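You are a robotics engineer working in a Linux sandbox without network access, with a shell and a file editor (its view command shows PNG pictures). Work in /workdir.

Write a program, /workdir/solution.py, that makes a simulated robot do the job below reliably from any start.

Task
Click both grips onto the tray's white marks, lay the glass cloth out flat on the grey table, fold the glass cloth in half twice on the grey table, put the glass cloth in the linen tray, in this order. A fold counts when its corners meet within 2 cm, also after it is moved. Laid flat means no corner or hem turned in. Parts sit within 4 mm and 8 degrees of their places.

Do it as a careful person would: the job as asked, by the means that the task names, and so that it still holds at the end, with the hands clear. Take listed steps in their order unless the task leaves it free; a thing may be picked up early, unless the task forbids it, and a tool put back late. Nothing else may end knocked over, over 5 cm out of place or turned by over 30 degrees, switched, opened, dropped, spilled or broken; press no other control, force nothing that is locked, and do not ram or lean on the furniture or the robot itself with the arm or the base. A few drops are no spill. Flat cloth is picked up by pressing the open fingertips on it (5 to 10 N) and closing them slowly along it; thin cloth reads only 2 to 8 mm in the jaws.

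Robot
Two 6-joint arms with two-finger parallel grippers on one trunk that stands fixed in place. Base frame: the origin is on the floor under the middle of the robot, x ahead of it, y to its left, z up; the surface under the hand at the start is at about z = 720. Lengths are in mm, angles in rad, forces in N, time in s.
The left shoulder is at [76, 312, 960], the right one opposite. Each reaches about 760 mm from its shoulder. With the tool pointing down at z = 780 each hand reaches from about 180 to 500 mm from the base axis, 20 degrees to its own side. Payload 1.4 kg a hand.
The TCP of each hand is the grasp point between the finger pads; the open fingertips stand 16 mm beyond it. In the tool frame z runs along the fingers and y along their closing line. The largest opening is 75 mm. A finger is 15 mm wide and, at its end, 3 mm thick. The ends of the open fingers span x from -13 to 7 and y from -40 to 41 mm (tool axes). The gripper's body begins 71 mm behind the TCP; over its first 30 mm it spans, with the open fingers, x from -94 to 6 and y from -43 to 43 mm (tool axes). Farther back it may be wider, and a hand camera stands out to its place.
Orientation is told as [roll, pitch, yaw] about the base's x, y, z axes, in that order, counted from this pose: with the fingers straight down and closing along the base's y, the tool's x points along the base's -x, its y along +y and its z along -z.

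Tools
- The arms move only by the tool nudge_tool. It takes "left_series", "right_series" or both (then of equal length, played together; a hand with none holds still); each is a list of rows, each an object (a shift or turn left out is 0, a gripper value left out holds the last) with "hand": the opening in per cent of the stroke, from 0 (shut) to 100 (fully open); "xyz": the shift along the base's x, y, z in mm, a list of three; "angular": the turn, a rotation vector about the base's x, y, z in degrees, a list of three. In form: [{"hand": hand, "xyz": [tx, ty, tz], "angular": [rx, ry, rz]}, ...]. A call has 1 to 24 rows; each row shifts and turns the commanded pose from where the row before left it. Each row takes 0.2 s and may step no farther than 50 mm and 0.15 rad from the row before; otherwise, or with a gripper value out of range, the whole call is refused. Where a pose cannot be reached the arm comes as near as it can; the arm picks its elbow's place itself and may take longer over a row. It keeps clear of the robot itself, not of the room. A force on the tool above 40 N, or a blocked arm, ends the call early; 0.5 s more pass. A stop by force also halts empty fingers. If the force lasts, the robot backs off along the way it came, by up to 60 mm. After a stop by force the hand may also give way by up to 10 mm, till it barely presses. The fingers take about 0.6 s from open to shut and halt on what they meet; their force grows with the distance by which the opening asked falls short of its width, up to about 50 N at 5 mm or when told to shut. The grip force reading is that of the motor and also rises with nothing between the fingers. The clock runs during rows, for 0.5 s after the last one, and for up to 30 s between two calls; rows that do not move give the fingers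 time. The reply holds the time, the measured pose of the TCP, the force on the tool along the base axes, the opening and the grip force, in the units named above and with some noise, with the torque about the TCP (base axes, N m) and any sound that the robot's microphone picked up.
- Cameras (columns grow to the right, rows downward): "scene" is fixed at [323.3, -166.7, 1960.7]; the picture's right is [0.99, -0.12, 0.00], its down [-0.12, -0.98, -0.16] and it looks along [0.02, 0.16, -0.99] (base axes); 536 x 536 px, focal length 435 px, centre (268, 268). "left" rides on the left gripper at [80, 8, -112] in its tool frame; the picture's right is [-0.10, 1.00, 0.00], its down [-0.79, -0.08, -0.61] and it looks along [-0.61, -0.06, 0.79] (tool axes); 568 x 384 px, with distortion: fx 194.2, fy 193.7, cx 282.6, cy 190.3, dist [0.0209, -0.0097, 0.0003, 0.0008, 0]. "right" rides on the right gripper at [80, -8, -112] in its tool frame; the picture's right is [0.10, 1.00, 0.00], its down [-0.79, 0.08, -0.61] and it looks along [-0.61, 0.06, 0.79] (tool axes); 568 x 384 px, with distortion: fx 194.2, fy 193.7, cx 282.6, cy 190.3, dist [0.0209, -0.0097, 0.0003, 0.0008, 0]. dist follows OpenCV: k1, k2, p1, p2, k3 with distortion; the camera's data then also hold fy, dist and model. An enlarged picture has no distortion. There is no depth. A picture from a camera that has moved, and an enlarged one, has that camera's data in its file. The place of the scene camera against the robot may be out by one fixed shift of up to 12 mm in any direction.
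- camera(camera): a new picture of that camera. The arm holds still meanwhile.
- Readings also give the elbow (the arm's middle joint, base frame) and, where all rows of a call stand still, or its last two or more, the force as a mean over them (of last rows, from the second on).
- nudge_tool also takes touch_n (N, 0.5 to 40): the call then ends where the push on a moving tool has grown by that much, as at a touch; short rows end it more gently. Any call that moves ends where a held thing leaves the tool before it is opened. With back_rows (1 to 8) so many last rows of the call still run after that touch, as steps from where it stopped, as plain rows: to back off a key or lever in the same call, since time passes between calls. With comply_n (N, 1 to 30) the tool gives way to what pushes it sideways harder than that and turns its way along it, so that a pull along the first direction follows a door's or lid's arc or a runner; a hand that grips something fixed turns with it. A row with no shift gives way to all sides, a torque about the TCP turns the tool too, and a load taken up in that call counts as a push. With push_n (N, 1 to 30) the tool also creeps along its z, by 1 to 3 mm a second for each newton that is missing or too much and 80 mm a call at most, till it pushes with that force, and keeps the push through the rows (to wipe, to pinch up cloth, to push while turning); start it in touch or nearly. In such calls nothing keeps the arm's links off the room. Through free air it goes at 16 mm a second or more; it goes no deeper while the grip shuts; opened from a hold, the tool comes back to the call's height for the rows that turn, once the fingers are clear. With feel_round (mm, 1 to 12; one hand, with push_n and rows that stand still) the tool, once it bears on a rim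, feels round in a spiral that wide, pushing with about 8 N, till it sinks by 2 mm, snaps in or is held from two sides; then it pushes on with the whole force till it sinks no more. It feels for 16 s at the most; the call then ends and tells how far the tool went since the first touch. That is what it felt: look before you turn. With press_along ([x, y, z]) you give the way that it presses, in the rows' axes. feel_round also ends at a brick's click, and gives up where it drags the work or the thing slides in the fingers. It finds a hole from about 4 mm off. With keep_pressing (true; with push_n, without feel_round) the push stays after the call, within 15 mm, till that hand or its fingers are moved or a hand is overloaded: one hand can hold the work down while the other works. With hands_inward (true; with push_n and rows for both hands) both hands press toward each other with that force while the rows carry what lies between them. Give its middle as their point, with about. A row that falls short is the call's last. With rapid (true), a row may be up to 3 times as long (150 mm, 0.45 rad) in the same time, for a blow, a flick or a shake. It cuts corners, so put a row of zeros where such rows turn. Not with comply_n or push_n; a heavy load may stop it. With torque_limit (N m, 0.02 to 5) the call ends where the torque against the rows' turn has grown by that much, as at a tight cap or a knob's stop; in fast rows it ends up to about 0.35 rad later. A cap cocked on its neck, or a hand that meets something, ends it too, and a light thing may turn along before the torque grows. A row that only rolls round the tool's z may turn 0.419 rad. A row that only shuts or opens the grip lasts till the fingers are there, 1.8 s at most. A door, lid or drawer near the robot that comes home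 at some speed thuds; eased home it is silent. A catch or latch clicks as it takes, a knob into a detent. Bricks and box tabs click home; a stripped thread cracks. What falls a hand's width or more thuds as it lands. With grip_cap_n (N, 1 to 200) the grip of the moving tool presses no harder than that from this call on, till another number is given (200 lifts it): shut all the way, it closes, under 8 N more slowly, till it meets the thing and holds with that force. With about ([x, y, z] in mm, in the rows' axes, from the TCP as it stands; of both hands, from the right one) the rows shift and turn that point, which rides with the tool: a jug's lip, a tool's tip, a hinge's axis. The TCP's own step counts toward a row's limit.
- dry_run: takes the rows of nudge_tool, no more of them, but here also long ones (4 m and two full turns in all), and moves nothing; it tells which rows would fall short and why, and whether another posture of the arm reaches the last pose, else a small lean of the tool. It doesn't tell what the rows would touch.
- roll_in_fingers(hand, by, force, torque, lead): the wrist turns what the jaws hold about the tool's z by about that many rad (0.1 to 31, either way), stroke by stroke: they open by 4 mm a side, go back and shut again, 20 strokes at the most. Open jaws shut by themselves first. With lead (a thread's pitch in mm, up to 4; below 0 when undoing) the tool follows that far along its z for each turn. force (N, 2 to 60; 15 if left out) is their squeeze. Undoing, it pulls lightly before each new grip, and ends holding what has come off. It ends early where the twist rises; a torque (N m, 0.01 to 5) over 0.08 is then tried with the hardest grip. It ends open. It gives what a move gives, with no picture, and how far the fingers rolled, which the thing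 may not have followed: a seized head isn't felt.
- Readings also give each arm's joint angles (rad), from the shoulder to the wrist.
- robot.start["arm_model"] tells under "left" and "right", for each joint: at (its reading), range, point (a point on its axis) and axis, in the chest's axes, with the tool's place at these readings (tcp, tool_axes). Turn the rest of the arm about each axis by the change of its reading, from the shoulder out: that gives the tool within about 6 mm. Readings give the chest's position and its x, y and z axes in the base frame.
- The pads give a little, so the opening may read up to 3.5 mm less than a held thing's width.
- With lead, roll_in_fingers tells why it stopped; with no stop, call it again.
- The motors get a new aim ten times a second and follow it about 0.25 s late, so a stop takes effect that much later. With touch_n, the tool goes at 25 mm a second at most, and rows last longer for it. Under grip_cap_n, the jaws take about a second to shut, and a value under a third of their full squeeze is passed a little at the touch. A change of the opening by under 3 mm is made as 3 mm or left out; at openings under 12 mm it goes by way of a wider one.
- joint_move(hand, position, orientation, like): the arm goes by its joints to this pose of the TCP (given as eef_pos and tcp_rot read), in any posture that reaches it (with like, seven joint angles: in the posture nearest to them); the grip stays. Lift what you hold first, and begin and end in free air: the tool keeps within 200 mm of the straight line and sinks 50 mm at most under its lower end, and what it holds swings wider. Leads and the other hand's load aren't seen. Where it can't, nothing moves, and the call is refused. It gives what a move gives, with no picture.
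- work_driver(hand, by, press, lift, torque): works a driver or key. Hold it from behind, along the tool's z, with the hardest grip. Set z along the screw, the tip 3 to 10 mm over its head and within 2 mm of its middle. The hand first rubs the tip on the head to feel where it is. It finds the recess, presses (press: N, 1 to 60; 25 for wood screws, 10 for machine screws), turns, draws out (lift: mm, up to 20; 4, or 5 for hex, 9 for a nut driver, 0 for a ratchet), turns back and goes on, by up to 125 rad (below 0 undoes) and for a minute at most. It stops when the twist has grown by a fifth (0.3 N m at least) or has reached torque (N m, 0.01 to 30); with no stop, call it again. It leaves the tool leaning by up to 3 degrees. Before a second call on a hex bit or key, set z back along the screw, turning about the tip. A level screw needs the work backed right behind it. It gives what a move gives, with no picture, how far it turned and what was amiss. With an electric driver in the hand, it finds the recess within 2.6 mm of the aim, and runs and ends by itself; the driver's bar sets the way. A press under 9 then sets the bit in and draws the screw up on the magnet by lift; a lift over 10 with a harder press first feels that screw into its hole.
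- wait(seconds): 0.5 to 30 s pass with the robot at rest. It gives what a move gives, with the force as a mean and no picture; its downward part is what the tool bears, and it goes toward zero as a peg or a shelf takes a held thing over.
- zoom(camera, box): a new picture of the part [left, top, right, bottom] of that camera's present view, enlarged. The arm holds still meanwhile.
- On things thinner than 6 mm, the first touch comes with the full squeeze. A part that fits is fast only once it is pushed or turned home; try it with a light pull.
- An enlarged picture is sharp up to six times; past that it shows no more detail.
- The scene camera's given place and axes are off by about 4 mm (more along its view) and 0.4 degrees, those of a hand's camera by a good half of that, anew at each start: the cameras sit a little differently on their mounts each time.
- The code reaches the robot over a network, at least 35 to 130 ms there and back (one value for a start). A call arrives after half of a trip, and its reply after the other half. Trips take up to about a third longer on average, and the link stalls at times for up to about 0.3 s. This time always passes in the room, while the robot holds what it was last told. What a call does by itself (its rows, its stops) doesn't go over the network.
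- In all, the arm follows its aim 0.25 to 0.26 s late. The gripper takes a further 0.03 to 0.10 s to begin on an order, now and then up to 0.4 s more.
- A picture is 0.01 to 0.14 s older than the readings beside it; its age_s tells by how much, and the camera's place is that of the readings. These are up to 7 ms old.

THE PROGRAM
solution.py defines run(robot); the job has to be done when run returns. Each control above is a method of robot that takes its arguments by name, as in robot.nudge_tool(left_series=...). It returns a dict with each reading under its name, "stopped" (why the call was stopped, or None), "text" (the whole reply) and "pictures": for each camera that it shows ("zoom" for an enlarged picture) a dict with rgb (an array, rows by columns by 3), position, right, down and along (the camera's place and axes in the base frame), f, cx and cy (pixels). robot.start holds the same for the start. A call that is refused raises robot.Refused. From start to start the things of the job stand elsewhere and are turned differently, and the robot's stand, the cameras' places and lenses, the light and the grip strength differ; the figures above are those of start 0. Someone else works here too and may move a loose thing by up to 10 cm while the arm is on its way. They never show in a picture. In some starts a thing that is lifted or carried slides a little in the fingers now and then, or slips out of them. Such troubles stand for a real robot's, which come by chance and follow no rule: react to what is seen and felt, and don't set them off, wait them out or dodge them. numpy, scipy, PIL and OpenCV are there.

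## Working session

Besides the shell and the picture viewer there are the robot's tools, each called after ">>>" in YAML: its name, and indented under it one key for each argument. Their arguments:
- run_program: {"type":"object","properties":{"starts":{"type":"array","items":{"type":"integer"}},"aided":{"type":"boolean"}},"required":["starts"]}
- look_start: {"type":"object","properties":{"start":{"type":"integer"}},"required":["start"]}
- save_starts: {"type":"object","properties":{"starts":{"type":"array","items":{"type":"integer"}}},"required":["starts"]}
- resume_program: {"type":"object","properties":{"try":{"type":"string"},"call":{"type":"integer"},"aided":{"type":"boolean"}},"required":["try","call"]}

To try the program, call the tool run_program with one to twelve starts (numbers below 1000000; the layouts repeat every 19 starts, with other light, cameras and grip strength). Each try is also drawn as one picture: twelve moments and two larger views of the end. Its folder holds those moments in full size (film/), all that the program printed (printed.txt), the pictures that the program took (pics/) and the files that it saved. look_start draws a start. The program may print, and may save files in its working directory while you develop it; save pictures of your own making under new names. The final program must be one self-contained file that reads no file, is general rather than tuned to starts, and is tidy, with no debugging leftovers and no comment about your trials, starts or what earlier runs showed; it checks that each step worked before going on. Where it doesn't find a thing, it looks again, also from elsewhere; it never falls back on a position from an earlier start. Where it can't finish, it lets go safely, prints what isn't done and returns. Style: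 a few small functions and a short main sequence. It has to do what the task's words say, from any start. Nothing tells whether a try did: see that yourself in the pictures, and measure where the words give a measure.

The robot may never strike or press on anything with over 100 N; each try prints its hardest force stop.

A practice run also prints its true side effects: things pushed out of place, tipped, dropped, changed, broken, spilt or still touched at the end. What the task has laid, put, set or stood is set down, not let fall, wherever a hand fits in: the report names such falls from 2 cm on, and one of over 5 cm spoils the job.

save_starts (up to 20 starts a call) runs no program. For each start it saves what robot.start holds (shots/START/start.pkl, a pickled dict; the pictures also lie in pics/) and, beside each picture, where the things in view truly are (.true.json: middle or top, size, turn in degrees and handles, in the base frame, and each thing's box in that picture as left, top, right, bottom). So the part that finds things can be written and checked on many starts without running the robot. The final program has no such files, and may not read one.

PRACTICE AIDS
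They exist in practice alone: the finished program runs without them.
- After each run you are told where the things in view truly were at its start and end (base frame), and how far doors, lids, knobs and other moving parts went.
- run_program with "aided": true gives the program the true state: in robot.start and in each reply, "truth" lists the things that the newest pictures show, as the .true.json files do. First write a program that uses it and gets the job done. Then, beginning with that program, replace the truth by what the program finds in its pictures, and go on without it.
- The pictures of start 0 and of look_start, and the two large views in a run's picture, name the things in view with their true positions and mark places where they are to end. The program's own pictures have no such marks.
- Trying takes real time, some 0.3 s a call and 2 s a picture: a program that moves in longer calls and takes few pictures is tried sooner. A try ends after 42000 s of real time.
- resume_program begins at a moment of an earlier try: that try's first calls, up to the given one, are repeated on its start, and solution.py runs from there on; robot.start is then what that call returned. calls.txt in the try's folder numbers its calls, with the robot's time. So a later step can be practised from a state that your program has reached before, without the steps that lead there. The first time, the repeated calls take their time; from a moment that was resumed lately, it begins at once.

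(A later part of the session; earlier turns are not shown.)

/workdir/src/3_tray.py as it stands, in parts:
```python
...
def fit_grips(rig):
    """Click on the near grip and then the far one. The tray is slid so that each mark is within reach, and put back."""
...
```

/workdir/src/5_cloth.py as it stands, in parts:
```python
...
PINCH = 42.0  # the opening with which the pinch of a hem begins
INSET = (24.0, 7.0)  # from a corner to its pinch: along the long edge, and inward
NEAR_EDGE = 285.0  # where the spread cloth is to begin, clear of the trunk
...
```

```bash
cd /workdir && cat src/0_dev.py src/1_core.py
```

```text
# DEV-BEGIN
import pickle, time, builtins
LOG = open("log.txt", "a", buffering=1) if __name__ != "__main__" else None
def print(*a, **k):
    builtins.print(*a, **k, file=LOG)
def notes(reply):
    extra = [l for l in reply["text"].split("\n") if not l.startswith(("t:", "left_", "right_", "chest", "left joints allow", "right joints allow", "stops so far"))]
    if extra: print("   note:", reply["t"], [e[:150] for e in extra])

COUNT = [0]
def save(name, image):
    COUNT[0] += 1
    cv2.imwrite(f"d{COUNT[0]:03d}_{name}.png", np.clip(image[:, :, ::-1], 0, 255).astype(np.uint8))

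def show_fit(rig, hand, view, points, change, after, fitted, seen, before):
    e = rig.error(hand, rig.joints(hand)); sd = np.sqrt(np.diag(after))
    print(f"   locate#{COUNT[0] + 1}", hand, "chg", change[:3], np.degrees(change[3:]), "err", e[:3], np.degrees(e[3:]), "sd", sd[:3], np.degrees(sd[3:]), "fit", fitted, "/", seen, "chi", round(change @ np.linalg.solve(before, change), 1))
    im = view.image.copy()
    for q in view.pixels(points)[::3]:
        if 0 <= q[0] < im.shape[1] - 1 and 0 <= q[1] < im.shape[0] - 1: im[int(q[1] + 0.5), int(q[0] + 0.5)] = (255, 0, 0)
    save("loc_" + hand, im)

def show(rig, tag, hands=HANDS):
    for h in hands:
        print(f"{tag} t={rig.now['t']} {h}", rig.pose(h).pos, "lag", rig.read(h).pos - rig.aim[h].pos, np.degrees(turn_between(rig.aim[h].rot, rig.read(h).rot)), "F", np.array(rig.now[h + "_contact_force"]), "w", rig.width(h))

def true_things(rig, name):
    return [x for x in (getattr(rig, "truth", None) or []) if x["name"] == name]

def true_corners(rig):
    for t in true_things(rig, "glass cloth"):
        c = np.array(t["own_corners"])
        print("   TRUE cloth", c.astype(int).tolist(), t["lies_open"], t["top_z"], "01,12,23,30,02,13:", np.array([norm(c[i] - c[j]) for i, j in ((0, 1), (1, 2), (2, 3), (3, 0), (0, 2), (1, 3))]), {k: v for k, v in t.items() if k not in ("name", "centre", "corners", "own_corners", "top_z", "lies_open")})
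        return c

def dump(rig):
    print("STATE", rig.now["t"], repr(dict(state=np.r_[rig.calibration.state, rig.mount["left"], rig.mount["right"]].round(5).tolist())))

def true_grips(rig, tag=""):
    trays = [t for t in true_things(rig, "linen tray") if "centre" in t]
    for g in true_things(rig, "tray grip"):
        if trays and (not tag or g["centre"][2] > 740):
            t = trays[0]; d = np.array(g["centre"]) - t["centre"]
            print("   TRUE grip", tag, "in tray", np.array([d @ heading(t["yaw"] + 90), d @ heading(t["yaw"] + 180)]), g["foot_top_z"], "yaw", wrap(g["yaw"] - t["yaw"], 180), "tilt", g["tilt"], "tray", t["centre"][:2], t["yaw"] + 90)
# DEV-END

# DEV-BEGIN
def restore(rig, state):
    rig.calibration.state = np.array(state[:15]); rig.calibration.spread *= 0.15
    if len(state) > 15: rig.mount = {"left": np.array(state[15:18]), "right": np.array(state[18:21])}
S17 = [-3e-05, -0.00263, 0.00853, -0.06736, -0.00308, 0.07092, -0.0169, 0.00509, -0.02083, -0.02843, 0.01307, 0.01047, -3.3957, -8.29311, -0.1647]
# DEV-END
# DEV-BEGIN
def peek(rig, hands, tag=""):
    for h in hands:
        save("peek", rig.robot.zoom(camera=h, box=[150, 60, 420, 240])["pictures"]["zoom"]["rgb"])
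    if not hands: save("peek", rig.look((450, -100), 420).image)
    for h in list(hands) + ["left"]:
        rig.glance(h); c = true_things(rig, "glass cloth")
        if c: break
    c = np.array(c[0]["own_corners"]) if c else np.zeros((4, 3))
    print("   peek", tag, [rig.pose(h).pos.round().astype(int).tolist() for h in hands], "c0", c[0].astype(int), "0-3", (c[0] - c[3]).astype(int), "1-2", (c[1] - c[2]).astype(int), "0-1", (c[0] - c[1]).astype(int), "3-2", (c[3] - c[2]).astype(int))
# DEV-END
"""Click two grips onto a tray, spread a glass cloth, fold it twice and lay it in the tray.

All places are in the frame of the scene camera's picture. The hand cameras are matched against what
that picture shows, and a running estimate of the arms' joint errors turns such places into commands.
"""
import copy
from collections import namedtuple
from contextlib import suppress
from itertools import product

import cv2
import numpy as np
from scipy import ndimage
from scipy.spatial import cKDTree
from scipy.spatial.transform import Rotation

np.set_printoptions(precision=1, suppress=True, linewidth=170)  # DEV
HANDS = ("left", "right")
UP = np.array([0.0, 0.0, 1.0])
TOOL_DOWN = np.diag([-1.0, 1.0, -1.0])
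TABLE = 720.0
TIP = 16.5  # from the TCP down to where the fingertips touch
STROKE = 75.0
TRUNK = 238.0  # how far ahead an upright wrist has to stay to clear the robot
JOINT_STIFFNESS = np.array([70.0, 70.0, 70.0, 8.7, 8.7, 8.7])  # N m per rad

Pose = namedtuple("Pose", "pos rot")
norm = np.linalg.norm


class Trouble(Exception):
    """A step did not go as planned."""


# ---------------------------------------------------------------- geometry

def unit(vector):
    return np.asarray(vector, float) / (norm(vector) + 1e-12)


def turn(rotation_vector):
    return cv2.Rodrigues(np.asarray(rotation_vector, float))[0]


def turn_between(start, end):
    return Rotation.from_matrix(end @ start.T).as_rotvec()


def heading(degrees):
    return np.array([np.cos(np.radians(degrees)), np.sin(np.radians(degrees)), 0.0])


def bearing(vector):
    return np.degrees(np.arctan2(vector[1], vector[0]))


def wrap(degrees, period=360.0):
    return (degrees + period / 2) % period - period / 2


def at(place, z):
    return np.array([place[0], place[1], z], float)


def raised(pose, height):
    return Pose(pose.pos + height * UP, pose.rot)


def facing(degrees, lean=0.0):
    """The tool with its camera behind it and its fingers leaning toward a bearing; it closes across that."""
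    return turn(np.radians(degrees) * UP) @ turn([0.0, -np.radians(lean), 0.0]) @ TOOL_DOWN


# ---------------------------------------------------------------- the robot

class Arm:
    """Kinematics of one arm."""

    def __init__(self, model, chest):
        self.real = [i for i, axis in enumerate(model["axis"]) if norm(axis) > 0.5]
        self.home = np.array(model["at"])[self.real]
        self.low, self.high = np.array(model["range"])[self.real].T
        self.points = np.array(model["point"])[self.real] + chest
        self.axes = np.array([unit(model["axis"][i]) for i in self.real])
        self.tool = Pose(np.array(model["tcp"]) + chest, np.array(model["tool_axes"]).T)

    def forward(self, joints):
        """The tool's pose, and its shift and turn per rad of each joint."""
        rot, shift, points, axes = np.eye(3), np.zeros(3), [], []
        for axis, point, angle in zip(self.axes, self.points, joints - self.home):
            points.append(rot @ point + shift)
            axes.append(rot @ axis)
            step = turn(axis * angle)
            shift, rot = shift + rot @ (point - step @ point), rot @ step
        pose = Pose(rot @ self.tool.pos + shift, rot @ self.tool.rot)
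        return pose, np.vstack([np.cross(axes, pose.pos - np.array(points)).T, np.array(axes).T])

    def solve(self, pose, margin=0.0):
        """The joint angles that come nearest to a pose, and whether they reach it."""
        low, high = self.low + margin * np.array([1, 1, 5, 1, 1, 1]), self.high - margin
        scale = np.repeat([1.0, 200.0], 3)
        joints = self.home.copy()
        for _ in range(25):
            now, slopes = self.forward(joints)
            miss, slopes = scale * np.r_[pose.pos - now.pos, turn_between(now.rot, pose.rot)], scale[:, None] * slopes
            if norm(miss) < 0.3:
                return joints, True
            step = np.linalg.solve(slopes.T @ slopes + 30 * np.eye(6), slopes.T @ miss)
            joints = np.clip(joints + step * min(1.0, 0.5 / np.abs(step).max()), low, high)
        return joints, False


class Calibration:
    """A Kalman filter for both arms' joint errors and the scene camera's shift."""

    FIRST = np.radians([0.7, 0.7, 1.0, 2.5, 2.0, 2.5])
    DRIFT = np.radians([0.25, 0.25, 0.35, 0.9, 0.6, 0.6])

    def __init__(self):
        self.state = np.zeros(15)
        self.spread = np.diag(np.r_[self.FIRST, self.FIRST, 9.0, 9.0, 1.5] ** 2)
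        self.posture = {}

    @staticmethod
    def effect(hand, slopes):
        blocks = [slopes * (hand == other) for other in HANDS]
        return np.hstack(blocks + [np.eye(6, 3)])

    def error(self, hand, slopes):
        return self.effect(hand, slopes) @ self.state

    def doubt(self, hand, joints, slopes):
        """The covariance of the error at a new posture."""
        share = min(1.0, 0.1 + norm(joints - self.posture.get(hand, joints)))
        self.posture[hand] = joints
        own = np.arange(6) + 6 * HANDS.index(hand)
        self.spread[own, own] += share * self.DRIFT ** 2
        effect = self.effect(hand, slopes)
        return effect @ self.spread @ effect.T

    def learn(self, hand, slopes, change, before, after):
        gain = self.spread @ self.effect(hand, slopes).T @ np.linalg.inv(before)
        self.state += gain @ change
        self.spread -= gain @ (before - after) @ gain.T


class Rig:
    """The robot with its commanded poses, its latest readings and its calibration."""

    def __init__(self, robot):
        self.robot, self.now = robot, robot.start
        if "left_eef_pos" not in self.now:  # DEV
            self.now = robot.wait(seconds=0.5)  # DEV
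        if "scene" not in robot.start["pictures"]:  # DEV
            robot.start["pictures"]["scene"] = robot.camera(camera="scene")["pictures"]["scene"]  # DEV
        self.scene = View(robot.start["pictures"]["scene"])
        self.arms = {h: Arm(robot.start["arm_model"][h], np.array(self.now["chest position"])) for h in HANDS}
        self.aim = {h: self.read(h) for h in HANDS}
        self.trim = {h: np.zeros(6) for h in HANDS}  # what the joints' sag and friction take from a command just now
        self.jolted = set()  # hands whose command is not known well since a stop
        self.mount = {h: np.zeros(3) for h in HANDS}  # how far each camera sits off its given place, in tool axes
        self.clicks = 0
        self.calibration = Calibration()

    def read(self, hand):
        rot = Rotation.from_euler("xyz", self.now[hand + "_tcp_rot"]).as_matrix() @ TOOL_DOWN
        return Pose(np.array(self.now[hand + "_eef_pos"]), rot)

    def joints(self, hand):
        return np.array(self.now[hand + "_joint angles"])[self.arms[hand].real]

    def width(self, hand):
        return self.now[hand + "_grip_width"]

    def error(self, hand, joints):
        return self.calibration.error(hand, self.arms[hand].forward(joints)[1])

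    def pose(self, hand):
        """Where the tool truly is, as far as is known."""
        read, error = self.read(hand), self.error(hand, self.joints(hand))
        return Pose(read.pos + error[:3], turn(error[3:]) @ read.rot)

    def command(self, hand, pose, load=(0.0, 0.0, 0.0)):
        """The command that brings the tool truly to a pose, also where a load (N) acts on its fingertips."""
        arm = self.arms[hand]
        slopes = arm.forward(arm.solve(pose)[0])[1]
        torques = slopes.T @ np.r_[load, np.cross(-TIP * UP, load)] / 1000
        change = self.trim[hand] - self.calibration.error(hand, slopes) - slopes @ (torques / JOINT_STIFFNESS)
        return Pose(pose.pos + change[:3], turn(change[3:]) @ pose.rot)

    def reaches(self, hand, pose, load=(0.0, 0.0, 0.0)):
        goal = self.command(hand, pose, load)
        overhang = 42 * max(0.0, -goal.rot[0, 0]) + 105 * min(goal.rot[0, 2], 0.55)
        return goal.pos[0] - overhang > TRUNK and self.arms[hand].solve(goal, 0.08)[1]

    def play(self, rows, **options):
        """Send rows; a stop, a slip or a row that falls short is trouble."""
        for first in range(0, len(next(iter(rows.values()))), 24):
            self.now = self.robot.nudge_tool(**{h + "_series": r[first:first + 24] for h, r in rows.items()}, **options)
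            notes(self.now)  # DEV
            self.clicks += any(line.startswith("heard") and ("snap" in line or "click" in line) for line in self.now["text"].splitlines())
            if self.now["stopped"] or "out of reach" in self.now["text"]:
                self.aim.update({h: self.read(h) for h in rows})
                self.jolted.update(rows)
                raise Trouble(self.now["stopped"] or "a place is out of reach")

    def steer(self, paths, step=30.0, openings=(), **options):
        """Play paths of commanded poses, at most step mm a row, with an opening of the jaws for each pose if given."""
        rows = {h: [] for h in paths}
        for index, goals in enumerate(zip(*paths.values())):
            legs = {h: (goal.pos - self.aim[h].pos, turn_between(self.aim[h].rot, goal.rot)) for h, goal in zip(paths, goals)}
            count = int(max(max(norm(shift) / step, norm(spin) / min(0.14, 0.006 * step)) for shift, spin in legs.values())) + 1
            jaws = {"hand": 100 * openings[index] / STROKE} if len(openings) else {}
            for hand, (shift, spin) in legs.items():
                rows[hand] += [{"xyz": (shift / count).tolist(), "angular": np.degrees(spin / count).tolist(), **jaws}] * count
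            self.aim.update(zip(paths, goals))
        self.play(rows, **options)

    def move(self, paths, step=30.0, load=(0.0, 0.0, 0.0), **options):
        """Move hands together through true poses: one pose or a list of them for each."""
        paths = {h: [path] if isinstance(path, Pose) else path for h, path in paths.items()}
        self.steer({h: [self.command(h, pose, load) for pose in path] for h, path in paths.items()}, step, **options)

    def travel(self, goals):
        """Move hands through free air the way that their joints turn, rising or sinking evenly."""
        paths = {}
        for hand, goal in goals.items():
            arm, start = self.arms[hand], self.pose(hand)
            self.trim[hand] = np.zeros(6)
            if hand in self.jolted:
                self.jolted.remove(hand)
                self.aim[hand] = self.read(hand)
            first, last = arm.solve(start)[0], arm.solve(goal)[0]
            between = {share: arm.forward(first + share * (last - first))[0] for share in (0.25, 0.5, 0.75)}
            paths[hand] = [Pose(at(pose.pos, start.pos[2] + share * (goal.pos - start.pos)[2]), pose.rot) for share, pose in between.items()] + [goal]
        self.move(paths, step=48)

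    def settle(self, goals, within=1.0, tries=4):
        """Go to poses in free air and work off what the soft joints fall short of them."""
        self.move(goals, step=15)
        for _ in range(tries):
            misses = {h: np.r_[goal.pos - self.pose(h).pos, turn_between(self.pose(h).rot, goal.rot)] for h, goal in goals.items()}
            if all(norm(miss[:3]) < within and norm(miss[3:]) < 0.009 * within for miss in misses.values()):
                return
            for hand, miss in misses.items():
                self.trim[hand] += 0.9 * miss
            self.move(goals)

    def press(self, goals, force):
        """Bear down on what the tools rest on at these poses, without skidding."""
        self.move(goals, step=7, load=force * UP)

    def rests_at(self, hand, goal):
        """Correct the calibration by a tool whose fingertips both rest at a goal's height and slope; gives by how much it was off."""
        joints, pose = self.joints(hand), self.pose(hand)
        slopes = self.arms[hand].forward(joints)[1]
        before = self.calibration.doubt(hand, joints, slopes)
        felt = np.array([np.r_[UP, 0, 0, 0], np.r_[0, 0, 0, np.cross(pose.rot[:, 1], UP)]])
        miss = np.array([goal.pos[2] - pose.pos[2], goal.rot[2, 1] - pose.rot[2, 1]])
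        gain = before @ felt.T @ np.linalg.inv(felt @ before @ felt.T + np.diag([0.4, 0.002]) ** 2)
        self.calibration.learn(hand, slopes, gain @ miss, before, before - gain @ felt @ before)
        return miss

    def unload(self, hands):
        """Take the push off the tools, so that they cannot spring forward."""
        with suppress(Trouble):
            self.steer({h: [raised(self.read(h), 2)] for h in hands}, step=20)

    def jaws(self, hands, *openings, **options):
        self.play({h: [{"hand": 100 * mm / STROKE} for mm in openings] for h in hands}, **options)

    def look(self, centre, half):
        """An enlarged scene picture of a square on the table."""
        corners = self.scene.pixels([at(centre, TABLE) + 1.2 * half * heading(angle) for angle in range(0, 360, 30)])
        size = self.scene.image.shape[0]
        span = int(min(np.ptp(corners, axis=0).max(), size))
        left, top = np.clip(corners.mean(0) - span / 2, 0, size - span).astype(int).tolist()
        reply = self.robot.zoom(camera="scene", box=[left, top, left + span, top + span])
        self.truth = reply.get("truth")  # DEV
        return View(reply["pictures"]["zoom"])

    def glance(self, hand):
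        """A picture of a hand's camera, placed where that camera truly is."""
        reply = self.robot.camera(camera=hand)
        self.truth = reply.get("truth")  # DEV
        read = self.read(hand)
        view = View(reply["pictures"][hand]).moved(read.pos, np.r_[read.rot @ self.mount[hand], 0, 0, 0])
        return view.moved(read.pos, self.error(hand, self.joints(hand)))

    def sight_fingers(self, hand):
        """Learn how a camera sits on its hand from where it shows the tip of the shut fingers."""
        self.jaws([hand], 0)
        view, pose, steps = self.glance(hand), self.pose(hand), np.arange(-12, 12.1, 0.25)
        tip, across = pose.pos + pose.rot @ [5.0, 0.0, 15.3], pose.rot[:, 1]
        down = np.cross(unit(tip - view.centre), across)
        light = view.sample(tip + steps[:, None, None] * down + steps[None, :, None] * across).max(-1)
        dark = biggest(light < np.sqrt(np.percentile(light, 2) * np.median(light)))
        top = np.argmax(dark.sum(1) > 8)
        end = dark[top + 6:top + 18]
        print("   fingers", hand, steps[top], (end * steps).sum() / end.sum(), end.sum() / 48)  # DEV
        if abs(steps[top]) < 7 and 3.5 < end.sum() / 48 < 6.5:
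            self.mount[hand] -= (steps[top] * down + (end * steps).sum() / end.sum() * across) @ pose.rot

    def locate(self, hand, outline, colour, blur=1.0):
        """Correct the calibration by matching a hand's picture to a known outline; gives the corrected picture."""
        view, pose, joints = self.glance(hand), self.pose(hand), self.joints(hand)
        places, normals = borders(colour(view.image))
        clear = clear_of_fingers(view, pose, self.width(hand), places)
        slopes = self.arms[hand].forward(joints)[1]
        before = self.calibration.doubt(hand, joints, slopes)
        points, tangents = outline(view)
        change, after, fitted = align(places[clear], normals[clear], lambda change: drawn(view.moved(pose.pos, change), points, tangents), before, blur)
        show_fit(self, hand, view.moved(pose.pos, change), points, change, after, fitted, clear.sum(), before)  # DEV
        if fitted < 60 or change @ np.linalg.solve(before, change) > 45:
            raise Trouble("the hand camera does not see things where they were")
        self.calibration.learn(hand, slopes, change, before, after)
        return view.moved(pose.pos, change)



PARKED = {"left": Pose(np.array([170.0, 520.0, 960.0]), facing(30)), "right": Pose(np.array([130.0, -80.0, 1010.0]), facing(75, 25))}


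def park(rig, hands=HANDS):
    """Take hands up and out of the scene camera's way."""
    poses = {h: rig.pose(h) for h in hands}
    with suppress(Trouble):
        rig.move({h: Pose(at(pose.pos, max(pose.pos[2], 830)), pose.rot) for h, pose in poses.items()}, step=40)
    rig.travel({h: PARKED[h] for h in hands})


def let_go(rig, hands):
    """Open hands where they are, and park them."""
    opening = max(40, *(rig.width(h) for h in hands))
    for _ in range(4):
        rig.unload(hands)
        with suppress(Trouble):
            rig.jaws(hands, opening)
        if min(rig.width(h) for h in hands) > opening - 5:
            break
    park(rig, hands)
```

```bash
cd /workdir && cat src/2_vision.py src/4_see.py && cat b.sh st.py x4.py l.sh
```

```text
# ---------------------------------------------------------------- pictures

class View:
    """A picture, freed of distortion and colour cast, with its camera."""

    def __init__(self, picture):
        self.centre = np.array(picture["position"], float)
        self.axes = np.array([picture["right"], picture["down"], picture["along"]], float).T
        self.focal = np.array([picture["f"], picture.get("fy", picture["f"])])
        self.middle = np.array([picture["cx"], picture["cy"]]) - 0.5
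        rgb = picture["rgb"]
        if "dist" in picture:
            lens = np.array([[self.focal[0], 0, self.middle[0]], [0, self.focal[1], self.middle[1]], [0, 0, 1]])
            rgb = cv2.undistort(rgb, lens, np.array(picture["dist"], float))
        image = cv2.GaussianBlur(rgb.astype(np.float32), (0, 0), 0.7)
        some = image.reshape(-1, 3)[::5]
        grey = some[(np.ptp(some, axis=1) < 0.22 * some.max(1)) & (some.max(1) > 70)]
        cast = np.median(grey / grey.mean(1, keepdims=True), axis=0) if len(grey) > 200 else np.ones(3)
        self.image = (image / cast).astype(np.float32)
        self.scored = {None: self.image}

    def moved(self, pivot, change):
        """The same picture with its camera shifted, and turned about a pivot."""
        view, spin = copy.copy(self), turn(change[3:])
        view.centre, view.axes = pivot + change[:3] + spin @ (self.centre - pivot), spin @ self.axes
        return view

    def pixels(self, points):
        local = (np.asarray(points, float) - self.centre) @ self.axes
        return local[..., :2] / np.maximum(local[..., 2:], 1.0) * self.focal + self.middle

    def sample(self, points, score=None):
        """The picture's colours, or a score of them, at a two-dimensional array of points."""
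        where = self.pixels(points).astype(np.float32)
        if score not in self.scored:
            self.scored[score] = score(self.image)
        return cv2.remap(self.scored[score], where[..., 0], where[..., 1], cv2.INTER_LINEAR)


def grid(centre, half, degrees=0.0, step=1.0):
    """Level points round a centre, out to half[0] along a bearing and half[1] across it."""
    along, across = (np.arange(-reach, reach + step / 2, step) for reach in np.broadcast_to(half, 2))
    return centre + along[:, None, None] * heading(degrees) + across[None, :, None] * heading(degrees + 90)


def greenness(image):
    return (image[..., 1] - image[..., 0]) / (image[..., 1] + image[..., 0] + 20) - 0.09


def lightness(image):
    return image.mean(-1)


def saturation(image):
    return (image[..., 1] - image[..., 2]) / (image[..., 1] + image[..., 2] + 20)


def yellow_hue(image):
    red, green, blue = np.moveaxis(image, -1, 0)
    return np.minimum(saturation(image) - 0.07, (0.4 * (green - blue) - np.abs(red - 1.08 * green)) / (green + 20))


def tray_colour(image):
    colours = image[yellow_hue(image) > 0]
    if len(colours) < 500:
        raise Trouble("the tray is not in sight")
    return np.median(colours[colours[:, 1] > 0.75 * np.percentile(colours[:, 1], 95)], axis=0)


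def yellowness(image):
    _, green, blue = tray_colour(image)
    return np.minimum(2 * yellow_hue(image), 0.4 * ((image[..., 1] - image[..., 2]) / (green - blue) - 0.4))


def darkness(image):
    return np.minimum(0.58 - image[..., 1] / tray_colour(image)[1], 0.32 - saturation(image))


def biggest(mask):
    labels, count = ndimage.label(mask)
    return labels == 1 + np.argmax(np.bincount(labels.ravel())[1:]) if count else mask


def borders(score):
    """Where a score changes sign: places as (column, row), and unit normals that point uphill."""
    inside = score > 0
    rows, cols = np.nonzero(inside & ~ndimage.binary_erosion(inside, border_value=1))
    slopes = np.gradient(cv2.GaussianBlur(np.tanh(12 * score), (0, 0), 1.5))
    normals = np.c_[slopes[1][rows, cols], slopes[0][rows, cols]]
    normals /= norm(normals, axis=1, keepdims=True) + 1e-9
    return np.c_[cols, rows] - 0.45 * normals, normals


def clear_of_fingers(view, pose, width, places):
    """Which places of a hand's picture are neither at its margin nor at the gripper."""
    tip = view.pixels(pose.pos + TIP * pose.rot[:, 2])
    across, below = (places - tip).T
    inside = (places > 5).all(1) & (places < np.array(view.image.shape[1::-1]) - 6).all(1)
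    return inside & ((below < -8) | (np.abs(across) > 0.72 * width + 20 + 1.05 * below))


def drawn(view, points, tangents):
    """An anticlockwise outline as a view shows it: places and inward normals."""
    places = view.pixels(points)
    along = view.pixels(points + tangents) - places
    return places, np.c_[along[:, 1], -along[:, 0]] / (norm(along, axis=1, keepdims=True) + 1e-9)


def align(places, normals, draw, prior, blur=1.0):
    """Fit draw(change) -> (places, normals) to seen borders: the change, its covariance, the number that fit."""
    root = np.linalg.cholesky(prior)
    guess = np.zeros(len(root))
    for gate in (40, 28, 20, 14, 10, 7, 5, 4, 3, 2.5, 2, 2):
        model, front = draw(root @ guess)
        weight = 2.0 * gate + 4
        far, near = cKDTree(np.c_[model, weight * front]).query(np.c_[places, weight * normals])
        miss = ((places - model[near]) * front[near]).sum(1)
        trust = (far < 1.5 * gate + 4) / (1 + (2.5 * miss / gate) ** 2) ** 2 / (blur * (1.0 + gate)) ** 2
        slopes = np.array([((draw(root @ guess + 0.01 * way)[0] - model)[near] * front[near]).sum(1) * 100 for way in root.T])
        certainty = (slopes * trust) @ slopes.T + np.eye(len(root))
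        guess += np.linalg.solve(certainty, (slopes * trust) @ miss - guess)
    return root @ guess, root @ np.linalg.solve(certainty, root.T), int(((np.abs(miss) < 1.5) & (far < 7)).sum())



# ---------------------------------------------------------------- seeing the cloth

CLOTH_LEVEL = TABLE + 2
LONG, SHORT = 492.0, 338.0
STRIPE, PERIOD = 14.0, 84.5  # white stripes run along the long side, the first one on its very edge

Corner = namedtuple("Corner", "score place inward hand hemmed")
Corner.__doc__ = "A corner that lies open. Looking inward along its short edge, it is on the side of that hand."


def side_of(hand):
    return 1 if hand == "left" else -1


def box_means(image, step):
    """A function that gives, for each cell, the mean over a box at given distances (mm) from it."""
    pad = int(100 / step)
    sums = cv2.integral(np.pad(image.astype(np.float32), pad, mode="edge"))

    def mean(rows, cols):
        (top, bottom), (left, right) = (sorted(round(mm / step) + pad for mm in span) for span in (rows, cols))
        part = lambda row, col: sums[row:row + image.shape[0], col:col + image.shape[1]]
        return (part(bottom, right) - part(top, right) - part(bottom, left) + part(top, left)) / ((bottom - top) * (right - left))

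    return mean


def find_corners(view, centre, half, bearings, step=2.0, by_stripe=0.5):
    """Corners of the cloth: a square green patch with bare table beyond it, told apart by the nearest stripe."""
    found = []
    for inward in bearings:
        points = grid(at(centre, CLOTH_LEVEL), half, inward, step)
        green, light = box_means(view.sample(points, greenness) > 0, step), box_means(view.sample(points, lightness) + 1, step)
        for hand in HANDS:
            way = -side_of(hand) * np.array([1, 1])
            square = (green((0, 12), way * (0, 44)) + green((0, 16), way * (0, 10)) - 1 - green((-10, 0), way * (0, 44))
                      - 2 * green((-26, -10), way * (-10, 44)) - green((-10, 16), way * (-10, 0)))
            bare = np.maximum(light((-26, -18), way * (2, 42)), light((-12, -2), way * (-12, -4)))
            hem = light((-10, -4), way * (2, 42)) / bare - 1
            stripe = green((20, 58), way * (2, 30)) - green((72, 82), way * (2, 30))
            for hemmed, score in ((True, square - 5 * np.maximum(0.09 - hem, 0)), (False, square - by_stripe * (1 - stripe) - 5 * np.maximum(hem - 0.05, 0))):
                for cell in np.argwhere((score > 0.6) & (score == ndimage.maximum_filter(score, 9))):
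                    place = points[tuple(cell)] - step / 2 * (heading(inward) + heading(inward + 90)) - hemmed * STRIPE * heading(inward)
                    found.append(Corner(score[tuple(cell)], place, wrap(inward), hand, hemmed))
    best = []
    for corner in sorted(found, key=lambda corner: -corner.score):
        if all(norm(corner.place - other.place) > 30 for other in best):
            best.append(corner)
    return best


class Cloth:
    """The cloth as the scene camera shows it."""

    def __init__(self, rig, centre=(480, -20), half=(330, 540)):
        points = grid(at(centre, CLOTH_LEVEL), half, step=3)
        green = rig.look(centre, max(half)).sample(points, greenness) > 0
        green = biggest(ndimage.binary_dilation(ndimage.binary_opening(green), iterations=4)) & green
        if green.sum() < 500:
            raise Trouble("the cloth is not in sight")
        low, high = points[green].min(0), points[green].max(0)
        self.middle, self.half = (low + high) / 2, (high - low)[:2] / 2 + 45
        self.view = rig.look(self.middle, self.half.max())
        self.points = grid(self.middle, self.half)
        self.green = self.view.sample(self.points, greenness)
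        self.mask = self.silhouette()
        save("cloth", (self.view.sample(self.points) * np.where(self.mask & ~ndimage.binary_erosion(self.mask), 0, 1)[..., None])[::-1, ::-1]); true_corners(rig)  # DEV

    def silhouette(self):
        """Green, and what is next to it and lighter than the table."""
        green = biggest(ndimage.binary_dilation(self.green > 0, iterations=10)) & (self.green > 0)
        gap, colours = ndimage.distance_transform_edt(~green), self.view.sample(self.points)
        light = lightness(colours)
        table = (gap > 22) & (np.ptp(colours, axis=2) < 0.15 * light) & (light > 0.6 * np.median(light[gap > 22]))
        ground = ndimage.gaussian_filter(light * table, 20) / (ndimage.gaussian_filter(table * 1.0, 20) + 1e-6)
        mask = ndimage.binary_closing(green | (gap < 18) & (light > 1.07 * ground), iterations=3)
        return biggest(ndimage.binary_opening(ndimage.binary_fill_holes(mask), iterations=2))

    def outline(self, view):
        """The borders of the green, for a cloth that lies level."""
        places, normals = borders(self.green)
        points = self.points[0, 0] + np.c_[places[:, ::-1], np.zeros(len(places))]
        return points, np.c_[normals[:, 0], -normals[:, 1], np.zeros(len(places))]

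    def corners(self):
        found = find_corners(self.view, self.middle, norm(self.half), range(0, 360, 6))
        print("   corners", [(round(float(k.score), 2), k.place[:2].astype(int).tolist(), int(k.inward), k.hand, k.hemmed) for k in found])  # DEV
        return found

    def flat_corners(self):
        """The near and the far corner on each hand's side, if the cloth lies flat and square to the robot."""
        corners = self.corners()
        near, far = corner_pair(corners, 0), corner_pair(corners, 180)
        if near and far:
            ring = np.array([near["left"].place, near["right"].place, far["left"].place, far["right"].place])
            sides, diagonals = norm(ring - np.roll(ring, -1, 0), axis=1), norm(ring[:2] - ring[2:], axis=1)
            area = (self.green > 0).sum() / (LONG * (SHORT - 4 * STRIPE))
            print("   flat?", sides, diagonals, round(area, 3))  # DEV
            if np.abs(sides - [LONG, SHORT] * 2).max() < 22 and np.ptp(diagonals) < 35 and area > 0.93:
                return {"left": ring[[0, 3]], "right": ring[[1, 2]]}

    def middle_line(self, near, far):
        """The ends of the line that halves the stripes, judged where these lie smoothest."""
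        points = grid((near + far) / 2, (SHORT / 2, LONG / 2 + 25), bearing(far - near))
        green = ndimage.binary_opening(self.view.sample(points, greenness) > 0, iterations=2)
        first, last = green.argmax(1), green.shape[1] - 1 - green[:, ::-1].argmax(1)
        rows = np.nonzero(green.sum(1) > 0.9 * LONG)[0]
        lengths = (last - first)[rows]
        fit = np.polyfit(rows, (first + last)[rows] / 2, 1, w=1 / (1 + ((np.percentile(lengths, 80) - lengths) / 4) ** 2))
        print("   lengths", lengths[::25], "middles", ((first + last)[rows] / 2 - np.polyval(fit, rows))[::25], np.polyval(fit, [0, SHORT]) - (green.shape[1] - 1) / 2)  # DEV
        across = heading(bearing(far - near) + 90)
        return [end + (np.polyval(fit, row) - (green.shape[1] - 1) / 2) * across for end, row in ((near, 0), (far, SHORT))]

    def box(self):
        """The middle, the sides (long one first) and the bearing of the smallest rectangle round the green."""
        centre, size, angle = cv2.minAreaRect(self.points[ndimage.binary_opening(self.green > 0, iterations=2)][:, :2].astype(np.float32))
        return at(centre, CLOTH_LEVEL), sorted(size)[::-1], wrap(angle + 90 * (size[0] < size[1]), 180)


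def corner_pair(corners, degrees):
    """The corners of a long edge for both hands, where the cloth lies beyond that edge toward a bearing."""
    turned = [corner for corner in corners if abs(wrap(corner.inward - degrees)) < 50]
    for first in turned:
        for second in turned:
            apart = (first.place - second.place) @ heading(degrees + 90) * side_of(first.hand)
            if first.score > 0.8 and first.hand != second.hand and first.hemmed == second.hemmed and apart > 150:
                return {first.hand: first, second.hand: second}
#!/bin/bash
./mk.sh src/1_core.py src/0_dev.py src/2_vision.py src/3_tray.py src/4_see.py src/5_cloth.py "$@"
#!/usr/bin/env python3
# st.py NNN... : one line per step of each try
import sys, glob, re, numpy as np
for n in sys.argv[1:]:
    for d in sorted(glob.glob(f"runs/{n}_start*"), key=lambda d: int(d.split("start")[1])):
        out, step, extra, t = [], "grips", [], ""
        for l in open(d + "/log.txt"):
            if l.startswith("STEP"): step = l.split()[1]; extra = []
            elif "peek pinched" in l: extra.append("w" + re.search(r"\[(.*?)\]", l).group(1).replace(", ", "/"))
            elif l.startswith("Looking again"): extra.append("!" + l[15:60].strip())
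            elif l.startswith("STATE"): t = l.split()[1]
            elif "TRUE cloth" in l and step:
                c = np.array(eval(l[l.index("[["):l.index("]]") + 2])); op = float(l[l.index("]]") + 2:].split()[0]); top = float(l[l.index("]]") + 2:].split()[1])
                D = lambda i, j: np.linalg.norm(c[i] - c[j])
                if step == "spread": r = f"{op} h{top - 720:.0f}"
                elif step == "fold1": r = f"{(c[0] - c[1]).tolist()}{(c[3] - c[2]).tolist()} {D(0,1):.0f}/{D(3,2):.0f}".replace(" ", "", 4)
                elif step == "grips": r = ""
                else: r = f"{(c[0] - c[3]).tolist()}{(c[1] - c[2]).tolist()} {D(0,3):.0f}/{D(1,2):.0f}|{D(0,1):.0f}/{D(3,2):.0f}|{D(0,2):.0f}/{D(1,3):.0f}".replace(" ", "", 4)
                out.append(" ".join([step, *extra, r]).strip()); step = None
        if step: out.append(" ".join([step, *extra, "?"]))
        print(d[5:], "t", t, " ; ".join(out))
#!/usr/bin/env python3
# x4.py devfile TESTS RUN:n [RUN:n ...] : builds with these states (picked by time), prints the calls to resume at
import sys, re, subprocess
dev, tests, *specs = sys.argv[1:]
states = {}
for spec in specs:
    run, n = spec.split(":")
    lines = [l for l in open(f"runs/{run}/log.txt") if l.startswith("STATE")]
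    line = lines[int(n) - 1 if int(n) > 0 else int(n)]
    t = float(line.split()[1]); state = eval(line[line.index("["):line.rindex("]") + 1])
    best = None
    for l in open(f"runs/{run}/calls.txt"):
        p = l.split()
        try:
            if float(p[1]) <= t + 0.001 and p[3] == "nudge_tool": best = p
        except (ValueError, IndexError): pass
    states[t] = state
    print(run, "resume at", best[:4])
open("dev/_v.py", "w").write(open(f"dev/{dev}.py").read() + f"\nSTATES = {states}\nTESTS = {tests}\n" + '''
def run(robot):
    rig = Rig(robot)
    restore(rig, STATES[min(STATES, key=lambda t: abs(t - rig.now["t"]))])
    try:
        TESTS(rig)
    except (Trouble, IndexError, TypeError, StopIteration) as t:
        import traceback; print(traceback.format_exc()[-600:])
        builtins.print("FAILED", repr(t))
        let_go(rig, HANDS)
    print("   box", Cloth(rig).box()); dump(rig)
''')
print(subprocess.run(["./b.sh", "dev/_v.py"], capture_output=True, text=True).stdout.split("\n")[0])
#!/bin/bash
# l.sh [NNN] [excl]: short log of the latest (or given) run(s)
N=${1:-$(ls runs | sort | tail -1 | cut -c1-3)}
for r in runs/${N}_start*; do echo == $r; grep -v "locate\|STATE\|   tray\|holding\|corners\|lengths\|^   close\|^$\|${2:-XXX}" $r/log.txt | sed 's/01,12,23,30,02,13://; s/TRUE cloth/T/; s/ {}//; s/np.float64//g; s/  */ /g' | cut -c1-${W:-200}; done
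```

```bash
cd /workdir && cat src/3_tray.py
```

```text
# ---------------------------------------------------------------- the tray and its grips

FLOOR, RIM, WALL = TABLE + 5, TABLE + 40, 4.0
GRIP_LENGTH, GRIP_WIDTH, GRIP_HEIGHT = 80.0, 14.0, 22.0
SLOT = 12.0  # how far a grip goes down over the rim
GRASP = 20.0  # from a held grip's foot up to the TCP
CARRY = RIM + GRASP + 9
NEAR, FAR = -1, 1


class Tray(namedtuple("Tray", "centre yaw bare")):
    """The tray's place, and the sides whose white marks are in view."""

    HALF = np.array([165.0, 125.0])

    def point(self, along, across, z):
        return at(self.centre, z) + along * heading(self.yaw) + across * heading(self.yaw + 90)

    def local(self, places):
        return (places - at(self.centre, 0)) @ np.c_[heading(self.yaw), heading(self.yaw + 90)]

    def mark(self, side):
        return self.point(side * (self.HALF[0] - WALL / 2), 0, RIM)

    def right_edge(self):
        return min(self.point(end * self.HALF[0], -self.HALF[1], 0)[1] for end in (NEAR, FAR))

    def level_under(self, place):
        """The height at which a grip's foot stands there."""
        beyond = (np.abs(self.local(place)) - self.HALF).max()
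        return FLOOR if beyond < -8 else TABLE if beyond > 6 else RIM - SLOT + 2

    def outline(self, view):
        """The yellow silhouette: the rim where a wall is seen from within, else the wall's shaded foot, and the marks' ends."""
        radius, points, tangents = 20.0, [], []
        for quarter, signs in enumerate(((1, 1), (-1, 1), (-1, -1), (1, -1))):
            hub, start = self.point(*(self.HALF - radius) * signs, 0), self.yaw + 90 * quarter
            steps = [(angle, 0.0) for angle in range(0, 90, 6)] + [(90, run) for run in np.arange(0, 2 * (self.HALF[quarter % 2] - radius), 2.0)]
            points += [hub + radius * heading(start + angle) + run * heading(start + 180) for angle, run in steps]
            tangents += [heading(start + angle + 90) for angle, _ in steps]
        points, tangents = np.array(points), np.array(tangents)
        points[:, 2] = np.where(np.cross(tangents, view.centre - points)[:, 2] > 0, RIM - 1, TABLE + 9)
        yellow = np.abs(self.local(points)[:, 1]) > GRIP_LENGTH / 2 + 6
        pieces = [(points[yellow], tangents[yellow])]
        for side in self.bare:
            for end in (-1, 1):
                over = np.array([self.point(side * (self.HALF[0] - min(run, WALL)), end * GRIP_LENGTH / 2, RIM - max(run - WALL, 0)) for run in range(14)])
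                pieces.append((over[:-1], -side * end * np.diff(over, axis=0)))
        return [np.vstack(part) for part in zip(*pieces)]


def find_tray(rig, bare=()):
    points = grid(at((450, 250), RIM), 400, step=4)
    yellow = biggest(ndimage.binary_opening(rig.look(points[100, 100], 400).sample(points, yellowness) > 0, iterations=2))
    if yellow.sum() * 16 < 2 * Tray.HALF.prod():
        raise Trouble("the tray is not in sight")
    centre, size, angle = cv2.minAreaRect(points[yellow][:, :2].astype(np.float32))
    rough = np.r_[centre, wrap(angle + 90 * (size[0] < size[1]), 180)]
    view = rig.look(centre, 210)

    def tray(change):
        return Tray(rough[:2] + change[:2], rough[2] + change[2], tuple(bare))

    change = align(*borders(yellowness(view.image)), lambda c: drawn(view, *tray(c).outline(view)), np.diag([15.0, 15.0, 5.0]) ** 2)[0]
    print("   tray", tray(change).centre, round(tray(change).yaw, 2), [(t["centre"], t["yaw"] + 90) for t in true_things(rig, "linen tray") if "centre" in t])  # DEV
    return tray(change)


def find_grips(view, centre, half):
    """The middles and bearings of dark bars of a grip's size."""
    points = grid(centre, half, step=0.5)
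    dark = view.sample(points, darkness)
    labels, count = ndimage.label(ndimage.binary_opening(dark > 0, iterations=7))
    found = []
    for label in range(1, count + 1):
        blob = points[labels == label]
        spreads, axes = np.linalg.eigh(np.cov(blob[:, :2].T))
        width, length = np.sqrt(12 * np.abs(spreads))
        if 10 < width < 32 and 68 < length < 100 and len(blob) / 4 > 0.85 * width * length and np.percentile(dark[labels == label], 85) > 0.12:
            print("      grip", blob.mean(0), round(width, 1), round(length, 1), round(bearing(axes[:, 1]), 1), round(np.percentile(dark[labels == label], 85), 2))  # DEV
            found.append((blob.mean(0), bearing(axes[:, 1])))
    return found


def astride(rig, place, line):
    """The left tool upright at a place, set to close across a line."""
    poses = [Pose(place, facing(wrap(line + 90, 180) - 90 + half)) for half in (0, 180)]
    poses = [pose for pose in poses if rig.reaches("left", pose) and rig.reaches("left", raised(pose, 30))]
    if not poses:
        raise Trouble("a place on the tray is out of reach")
    return min(poses, key=lambda pose: abs(rig.arms["left"].solve(pose)[0][5]) + 0.2 * norm(turn_between(pose.rot, rig.pose("left").rot)))


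def holds(rig, width):
    return abs(rig.width("left") - width + 1) < 2.5


def grasp(rig, goal, width):
    """Come down astride a thing of that width and shut the fingers on it."""
    rig.jaws(["left"], 34)
    rig.settle({"left": raised(goal, 26)}, within=2)
    rig.settle({"left": goal}, within=2, tries=1)
    rig.jaws(["left"], 0)
    if not holds(rig, width):
        raise Trouble("the fingers did not get hold")


def pick_grip(rig, tray, centre, line):
    """Take a grip by its middle and lift it just over the rim's height."""
    foot = tray.level_under(centre)
    goal = astride(rig, at(centre, foot + GRASP), line)
    rig.jaws(["left"], 60)
    for height in (100, 55):
        rig.travel({"left": raised(goal, height)})
        view = rig.locate("left", tray.outline, yellowness)
    seen = [grip for grip in find_grips(view, at(centre, foot + GRIP_HEIGHT / 2), 70) if norm((grip[0] - centre)[:2]) < 20]
    if not seen:
        raise Trouble("the grip is no longer there")
    centre, line = seen[0]
    goal = Pose(at(centre, foot + GRASP), turn(np.radians(wrap(line - bearing(goal.rot[:, 0]), 180)) * UP) @ goal.rot)
    grasp(rig, goal, GRIP_WIDTH)
    rig.move({"left": Pose(at(centre, CARRY), goal.rot)}, step=20)


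def held_middle(view, pose):
    """How far the middle of the held grip lies from the TCP, judged by its sides and its end under the camera."""
    line = bearing(-pose.rot[:, 0])
    top = grid(pose.pos - 27 * heading(line) + (GRIP_HEIGHT - GRASP - 1) * UP, (6, 16), line, 0.25)
    dark = biggest(view.sample(top, darkness) > 0)
    if abs(dark.mean() * 32 - GRIP_WIDTH) > 4:
        raise Trouble("the grip does not lie straight in the fingers")
    across = (top[dark].mean(0) - pose.pos) @ heading(line + 90)
    foot = grid(pose.pos - 40 * heading(line) + across * heading(line + 90) - GRASP * UP, (25, 16), line, 0.25)
    ends = np.where(biggest(view.sample(foot, darkness) > 0), (foot - pose.pos) @ heading(line), 0.0).min(0)
    along = np.sort(ends)[12] + GRIP_LENGTH / 2
    print("      held", round(along, 1), round(across, 1), "width", round(dark.mean() * 32, 1))  # DEV
    return along * heading(line) + across * heading(line + 90)


def mark_middle(view, tray, side, line):
    """The middle of a white mark, judged by its end under the camera."""
    colours = view.sample(grid(tray.mark(side) - GRIP_LENGTH / 2 * heading(line) - UP, (15, 0.5), line, 0.25)).mean(1)
    whiteness = colours[:, 2] / (colours[:, 1] + 1)
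    bare, white = np.median(whiteness[:12]), np.median(whiteness[-12:])
    print("      mark", round(15 - 30 * np.mean(whiteness > (bare + white) / 2), 1), round(bare, 2), round(white, 2))  # DEV
    if white - bare < 0.15:
        raise Trouble("the white mark is not in sight")
    return tray.mark(side) + (15 - 30 * np.mean(whiteness > (bare + white) / 2)) * heading(line)


def line_up(rig, tray, side):
    """Bring the held grip over a mark; gives the pose in which it would sit home."""
    over = astride(rig, at(tray.mark(side), CARRY), tray.yaw + 90)
    rig.travel({"left": Pose(over.pos - 45 * side * heading(tray.yaw), over.rot)})
    view, along = rig.locate("left", tray.outline, yellowness), -over.rot[:, 0]
    seat = mark_middle(view, tray, side, bearing(along)) - held_middle(view, rig.pose("left")) + (GRASP - SLOT) * UP
    rig.settle({"left": Pose(seat + (SLOT + 7) * UP, over.rot)}, within=2.5)
    before = rig.pose("left").pos
    rig.locate("left", tray._replace(bare=[other for other in tray.bare if other != side]).outline, yellowness)
    return Pose(seat + along * (along @ (rig.pose("left").pos - before)), over.rot)


def slot_on(rig, seat):
    """Lower the held grip over the rim; where it lands on the rim's top, try a little to each side."""
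    for offset in (0, 1.4, -1.4, 2.8, -2.8):
        goal = Pose(seat.pos + offset * seat.rot[:, 1], seat.rot)
        rig.settle({"left": raised(goal, SLOT + 4)}, within=0.8)
        rig.glance("left"); true_grips(rig, "over")  # DEV
        for force in (2, 9):
            rig.press({"left": raised(goal, 5)}, force)
            print(f"      in {offset} {force}", rig.pose('left').pos - goal.pos)  # DEV
            if rig.pose("left").pos[2] < seat.pos[2] + 0.6 * SLOT:
                return goal
    raise Trouble("the grip would not go over the rim")


def press_home(rig, seat, clicks):
    """Press till the grip snaps, which it does only right on its mark."""
    for offset in (0, 2.5, -2.5, 5, -5):
        goal = Pose(seat.pos + offset * seat.rot[:, 0], seat.rot)
        if rig.clicks == clicks:
            rig.settle({"left": raised(goal, 5)}, within=1.2, tries=3)
        with suppress(Trouble):
            for force in (9, 16, 22, 27):
                if rig.clicks == clicks:
                    rig.press({"left": goal}, force)
                    print(f"      press {offset} {force}", rig.pose('left').pos - goal.pos, rig.now["left_contact_force"][2])  # DEV


def fit_grip(rig, tray, side):
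    """Take the nearest loose grip and click it on; one that will not go on is stood back in the tray."""
    grips = find_grips(rig.look(tray.centre, 270), at(tray.centre, FLOOR + GRIP_HEIGHT / 2), 260)
    loose = [grip for grip in grips if all(norm(grip[0] - tray.mark(done)) > 45 for done in (NEAR, FAR) if done not in tray.bare)]
    if not loose:
        raise Trouble("no loose grip is in sight")
    pick_grip(rig, tray, *min(loose, key=lambda grip: (tray.level_under(grip[0]) == TABLE, norm(grip[0] - tray.mark(side)))))
    clicks, why = rig.clicks, "the grip did not snap on"
    try:
        press_home(rig, slot_on(rig, line_up(rig, tray, side)), clicks)
    except Trouble as trouble:
        why = str(trouble)
    if rig.clicks == clicks:
        if holds(rig, GRIP_WIDTH):
            places = at(rig.pose("left").pos, CARRY), tray.point(0, 0, CARRY), tray.point(0, 0, FLOOR + GRASP)
            rig.move({"left": [Pose(place, rig.pose("left").rot) for place in places]}, step=15)
        raise Trouble(why)


def slide_tray(rig, tray, shift):
    """Slide the tray straight ahead or back by its left wall."""
    goal = astride(rig, tray.point(-50, Tray.HALF[1] - WALL / 2, RIM + 4), tray.yaw)
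    rig.jaws(["left"], 34)
    rig.travel({"left": raised(goal, 60)})
    rig.locate("left", tray.outline, yellowness)
    grasp(rig, goal, WALL)
    rig.settle({"left": Pose(goal.pos + shift * heading(0), goal.rot)}, within=4, tries=2)


def shift_needed(rig, tray, side, margin):
    """How far ahead the tray has to go for a mark to be within reach by a margin."""
    for shift in range(0, 200, 5):
        with suppress(Trouble):
            astride(rig, at(tray.mark(side), CARRY) + side * (margin - shift) * heading(0), tray.yaw + 90)
            return -side * shift
    raise Trouble("the tray is out of reach")


def fit_grips(rig):
    """Click on the near grip and then the far one. The tray is slid so that each mark is within reach, and put back."""
    bare, shifted = [NEAR, FAR], 0.0
    for _ in range(14):
        try:
            tray = find_tray(rig, bare)
            true_grips(rig)  # DEV
            shift = shift_needed(rig, tray, bare[0], 12) and shift_needed(rig, tray, bare[0], 25) if bare else -shifted
            if shift:
                slide_tray(rig, tray, shift)
                shifted += shift
            elif bare:
                fit_grip(rig, tray, bare[0])
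                bare.pop(0)
            else:
                return
        except Trouble as trouble:
            print(f"Looking again: {trouble}.")
        let_go(rig, ["left"])
    raise Trouble("the grips would not go on")
```

```bash
cd /workdir && sed -i 's/^INSET = (24.0, 7.0)/INSET = (25.5, 7.5)/' src/5_cloth.py && cat > nog.sh <<'EOF'
#!/bin/bash
# full chain without the grips
sed 's/^        fit_grips(rig)$/        pass/' src/6_main.py > dev/_nog.py && ./b.sh dev/_nog.py
EOF
chmod +x nog.sh && ./nog.sh; cat mk.sh; ls runs | tail -5; nproc
```

```text
built
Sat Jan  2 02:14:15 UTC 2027
#!/bin/bash
cat "$@" > /workdir/solution.py; python3 -m py_compile /workdir/solution.py && echo built; date
098_start9
099_start12
099_start2
099_start5
099_start9
2
```

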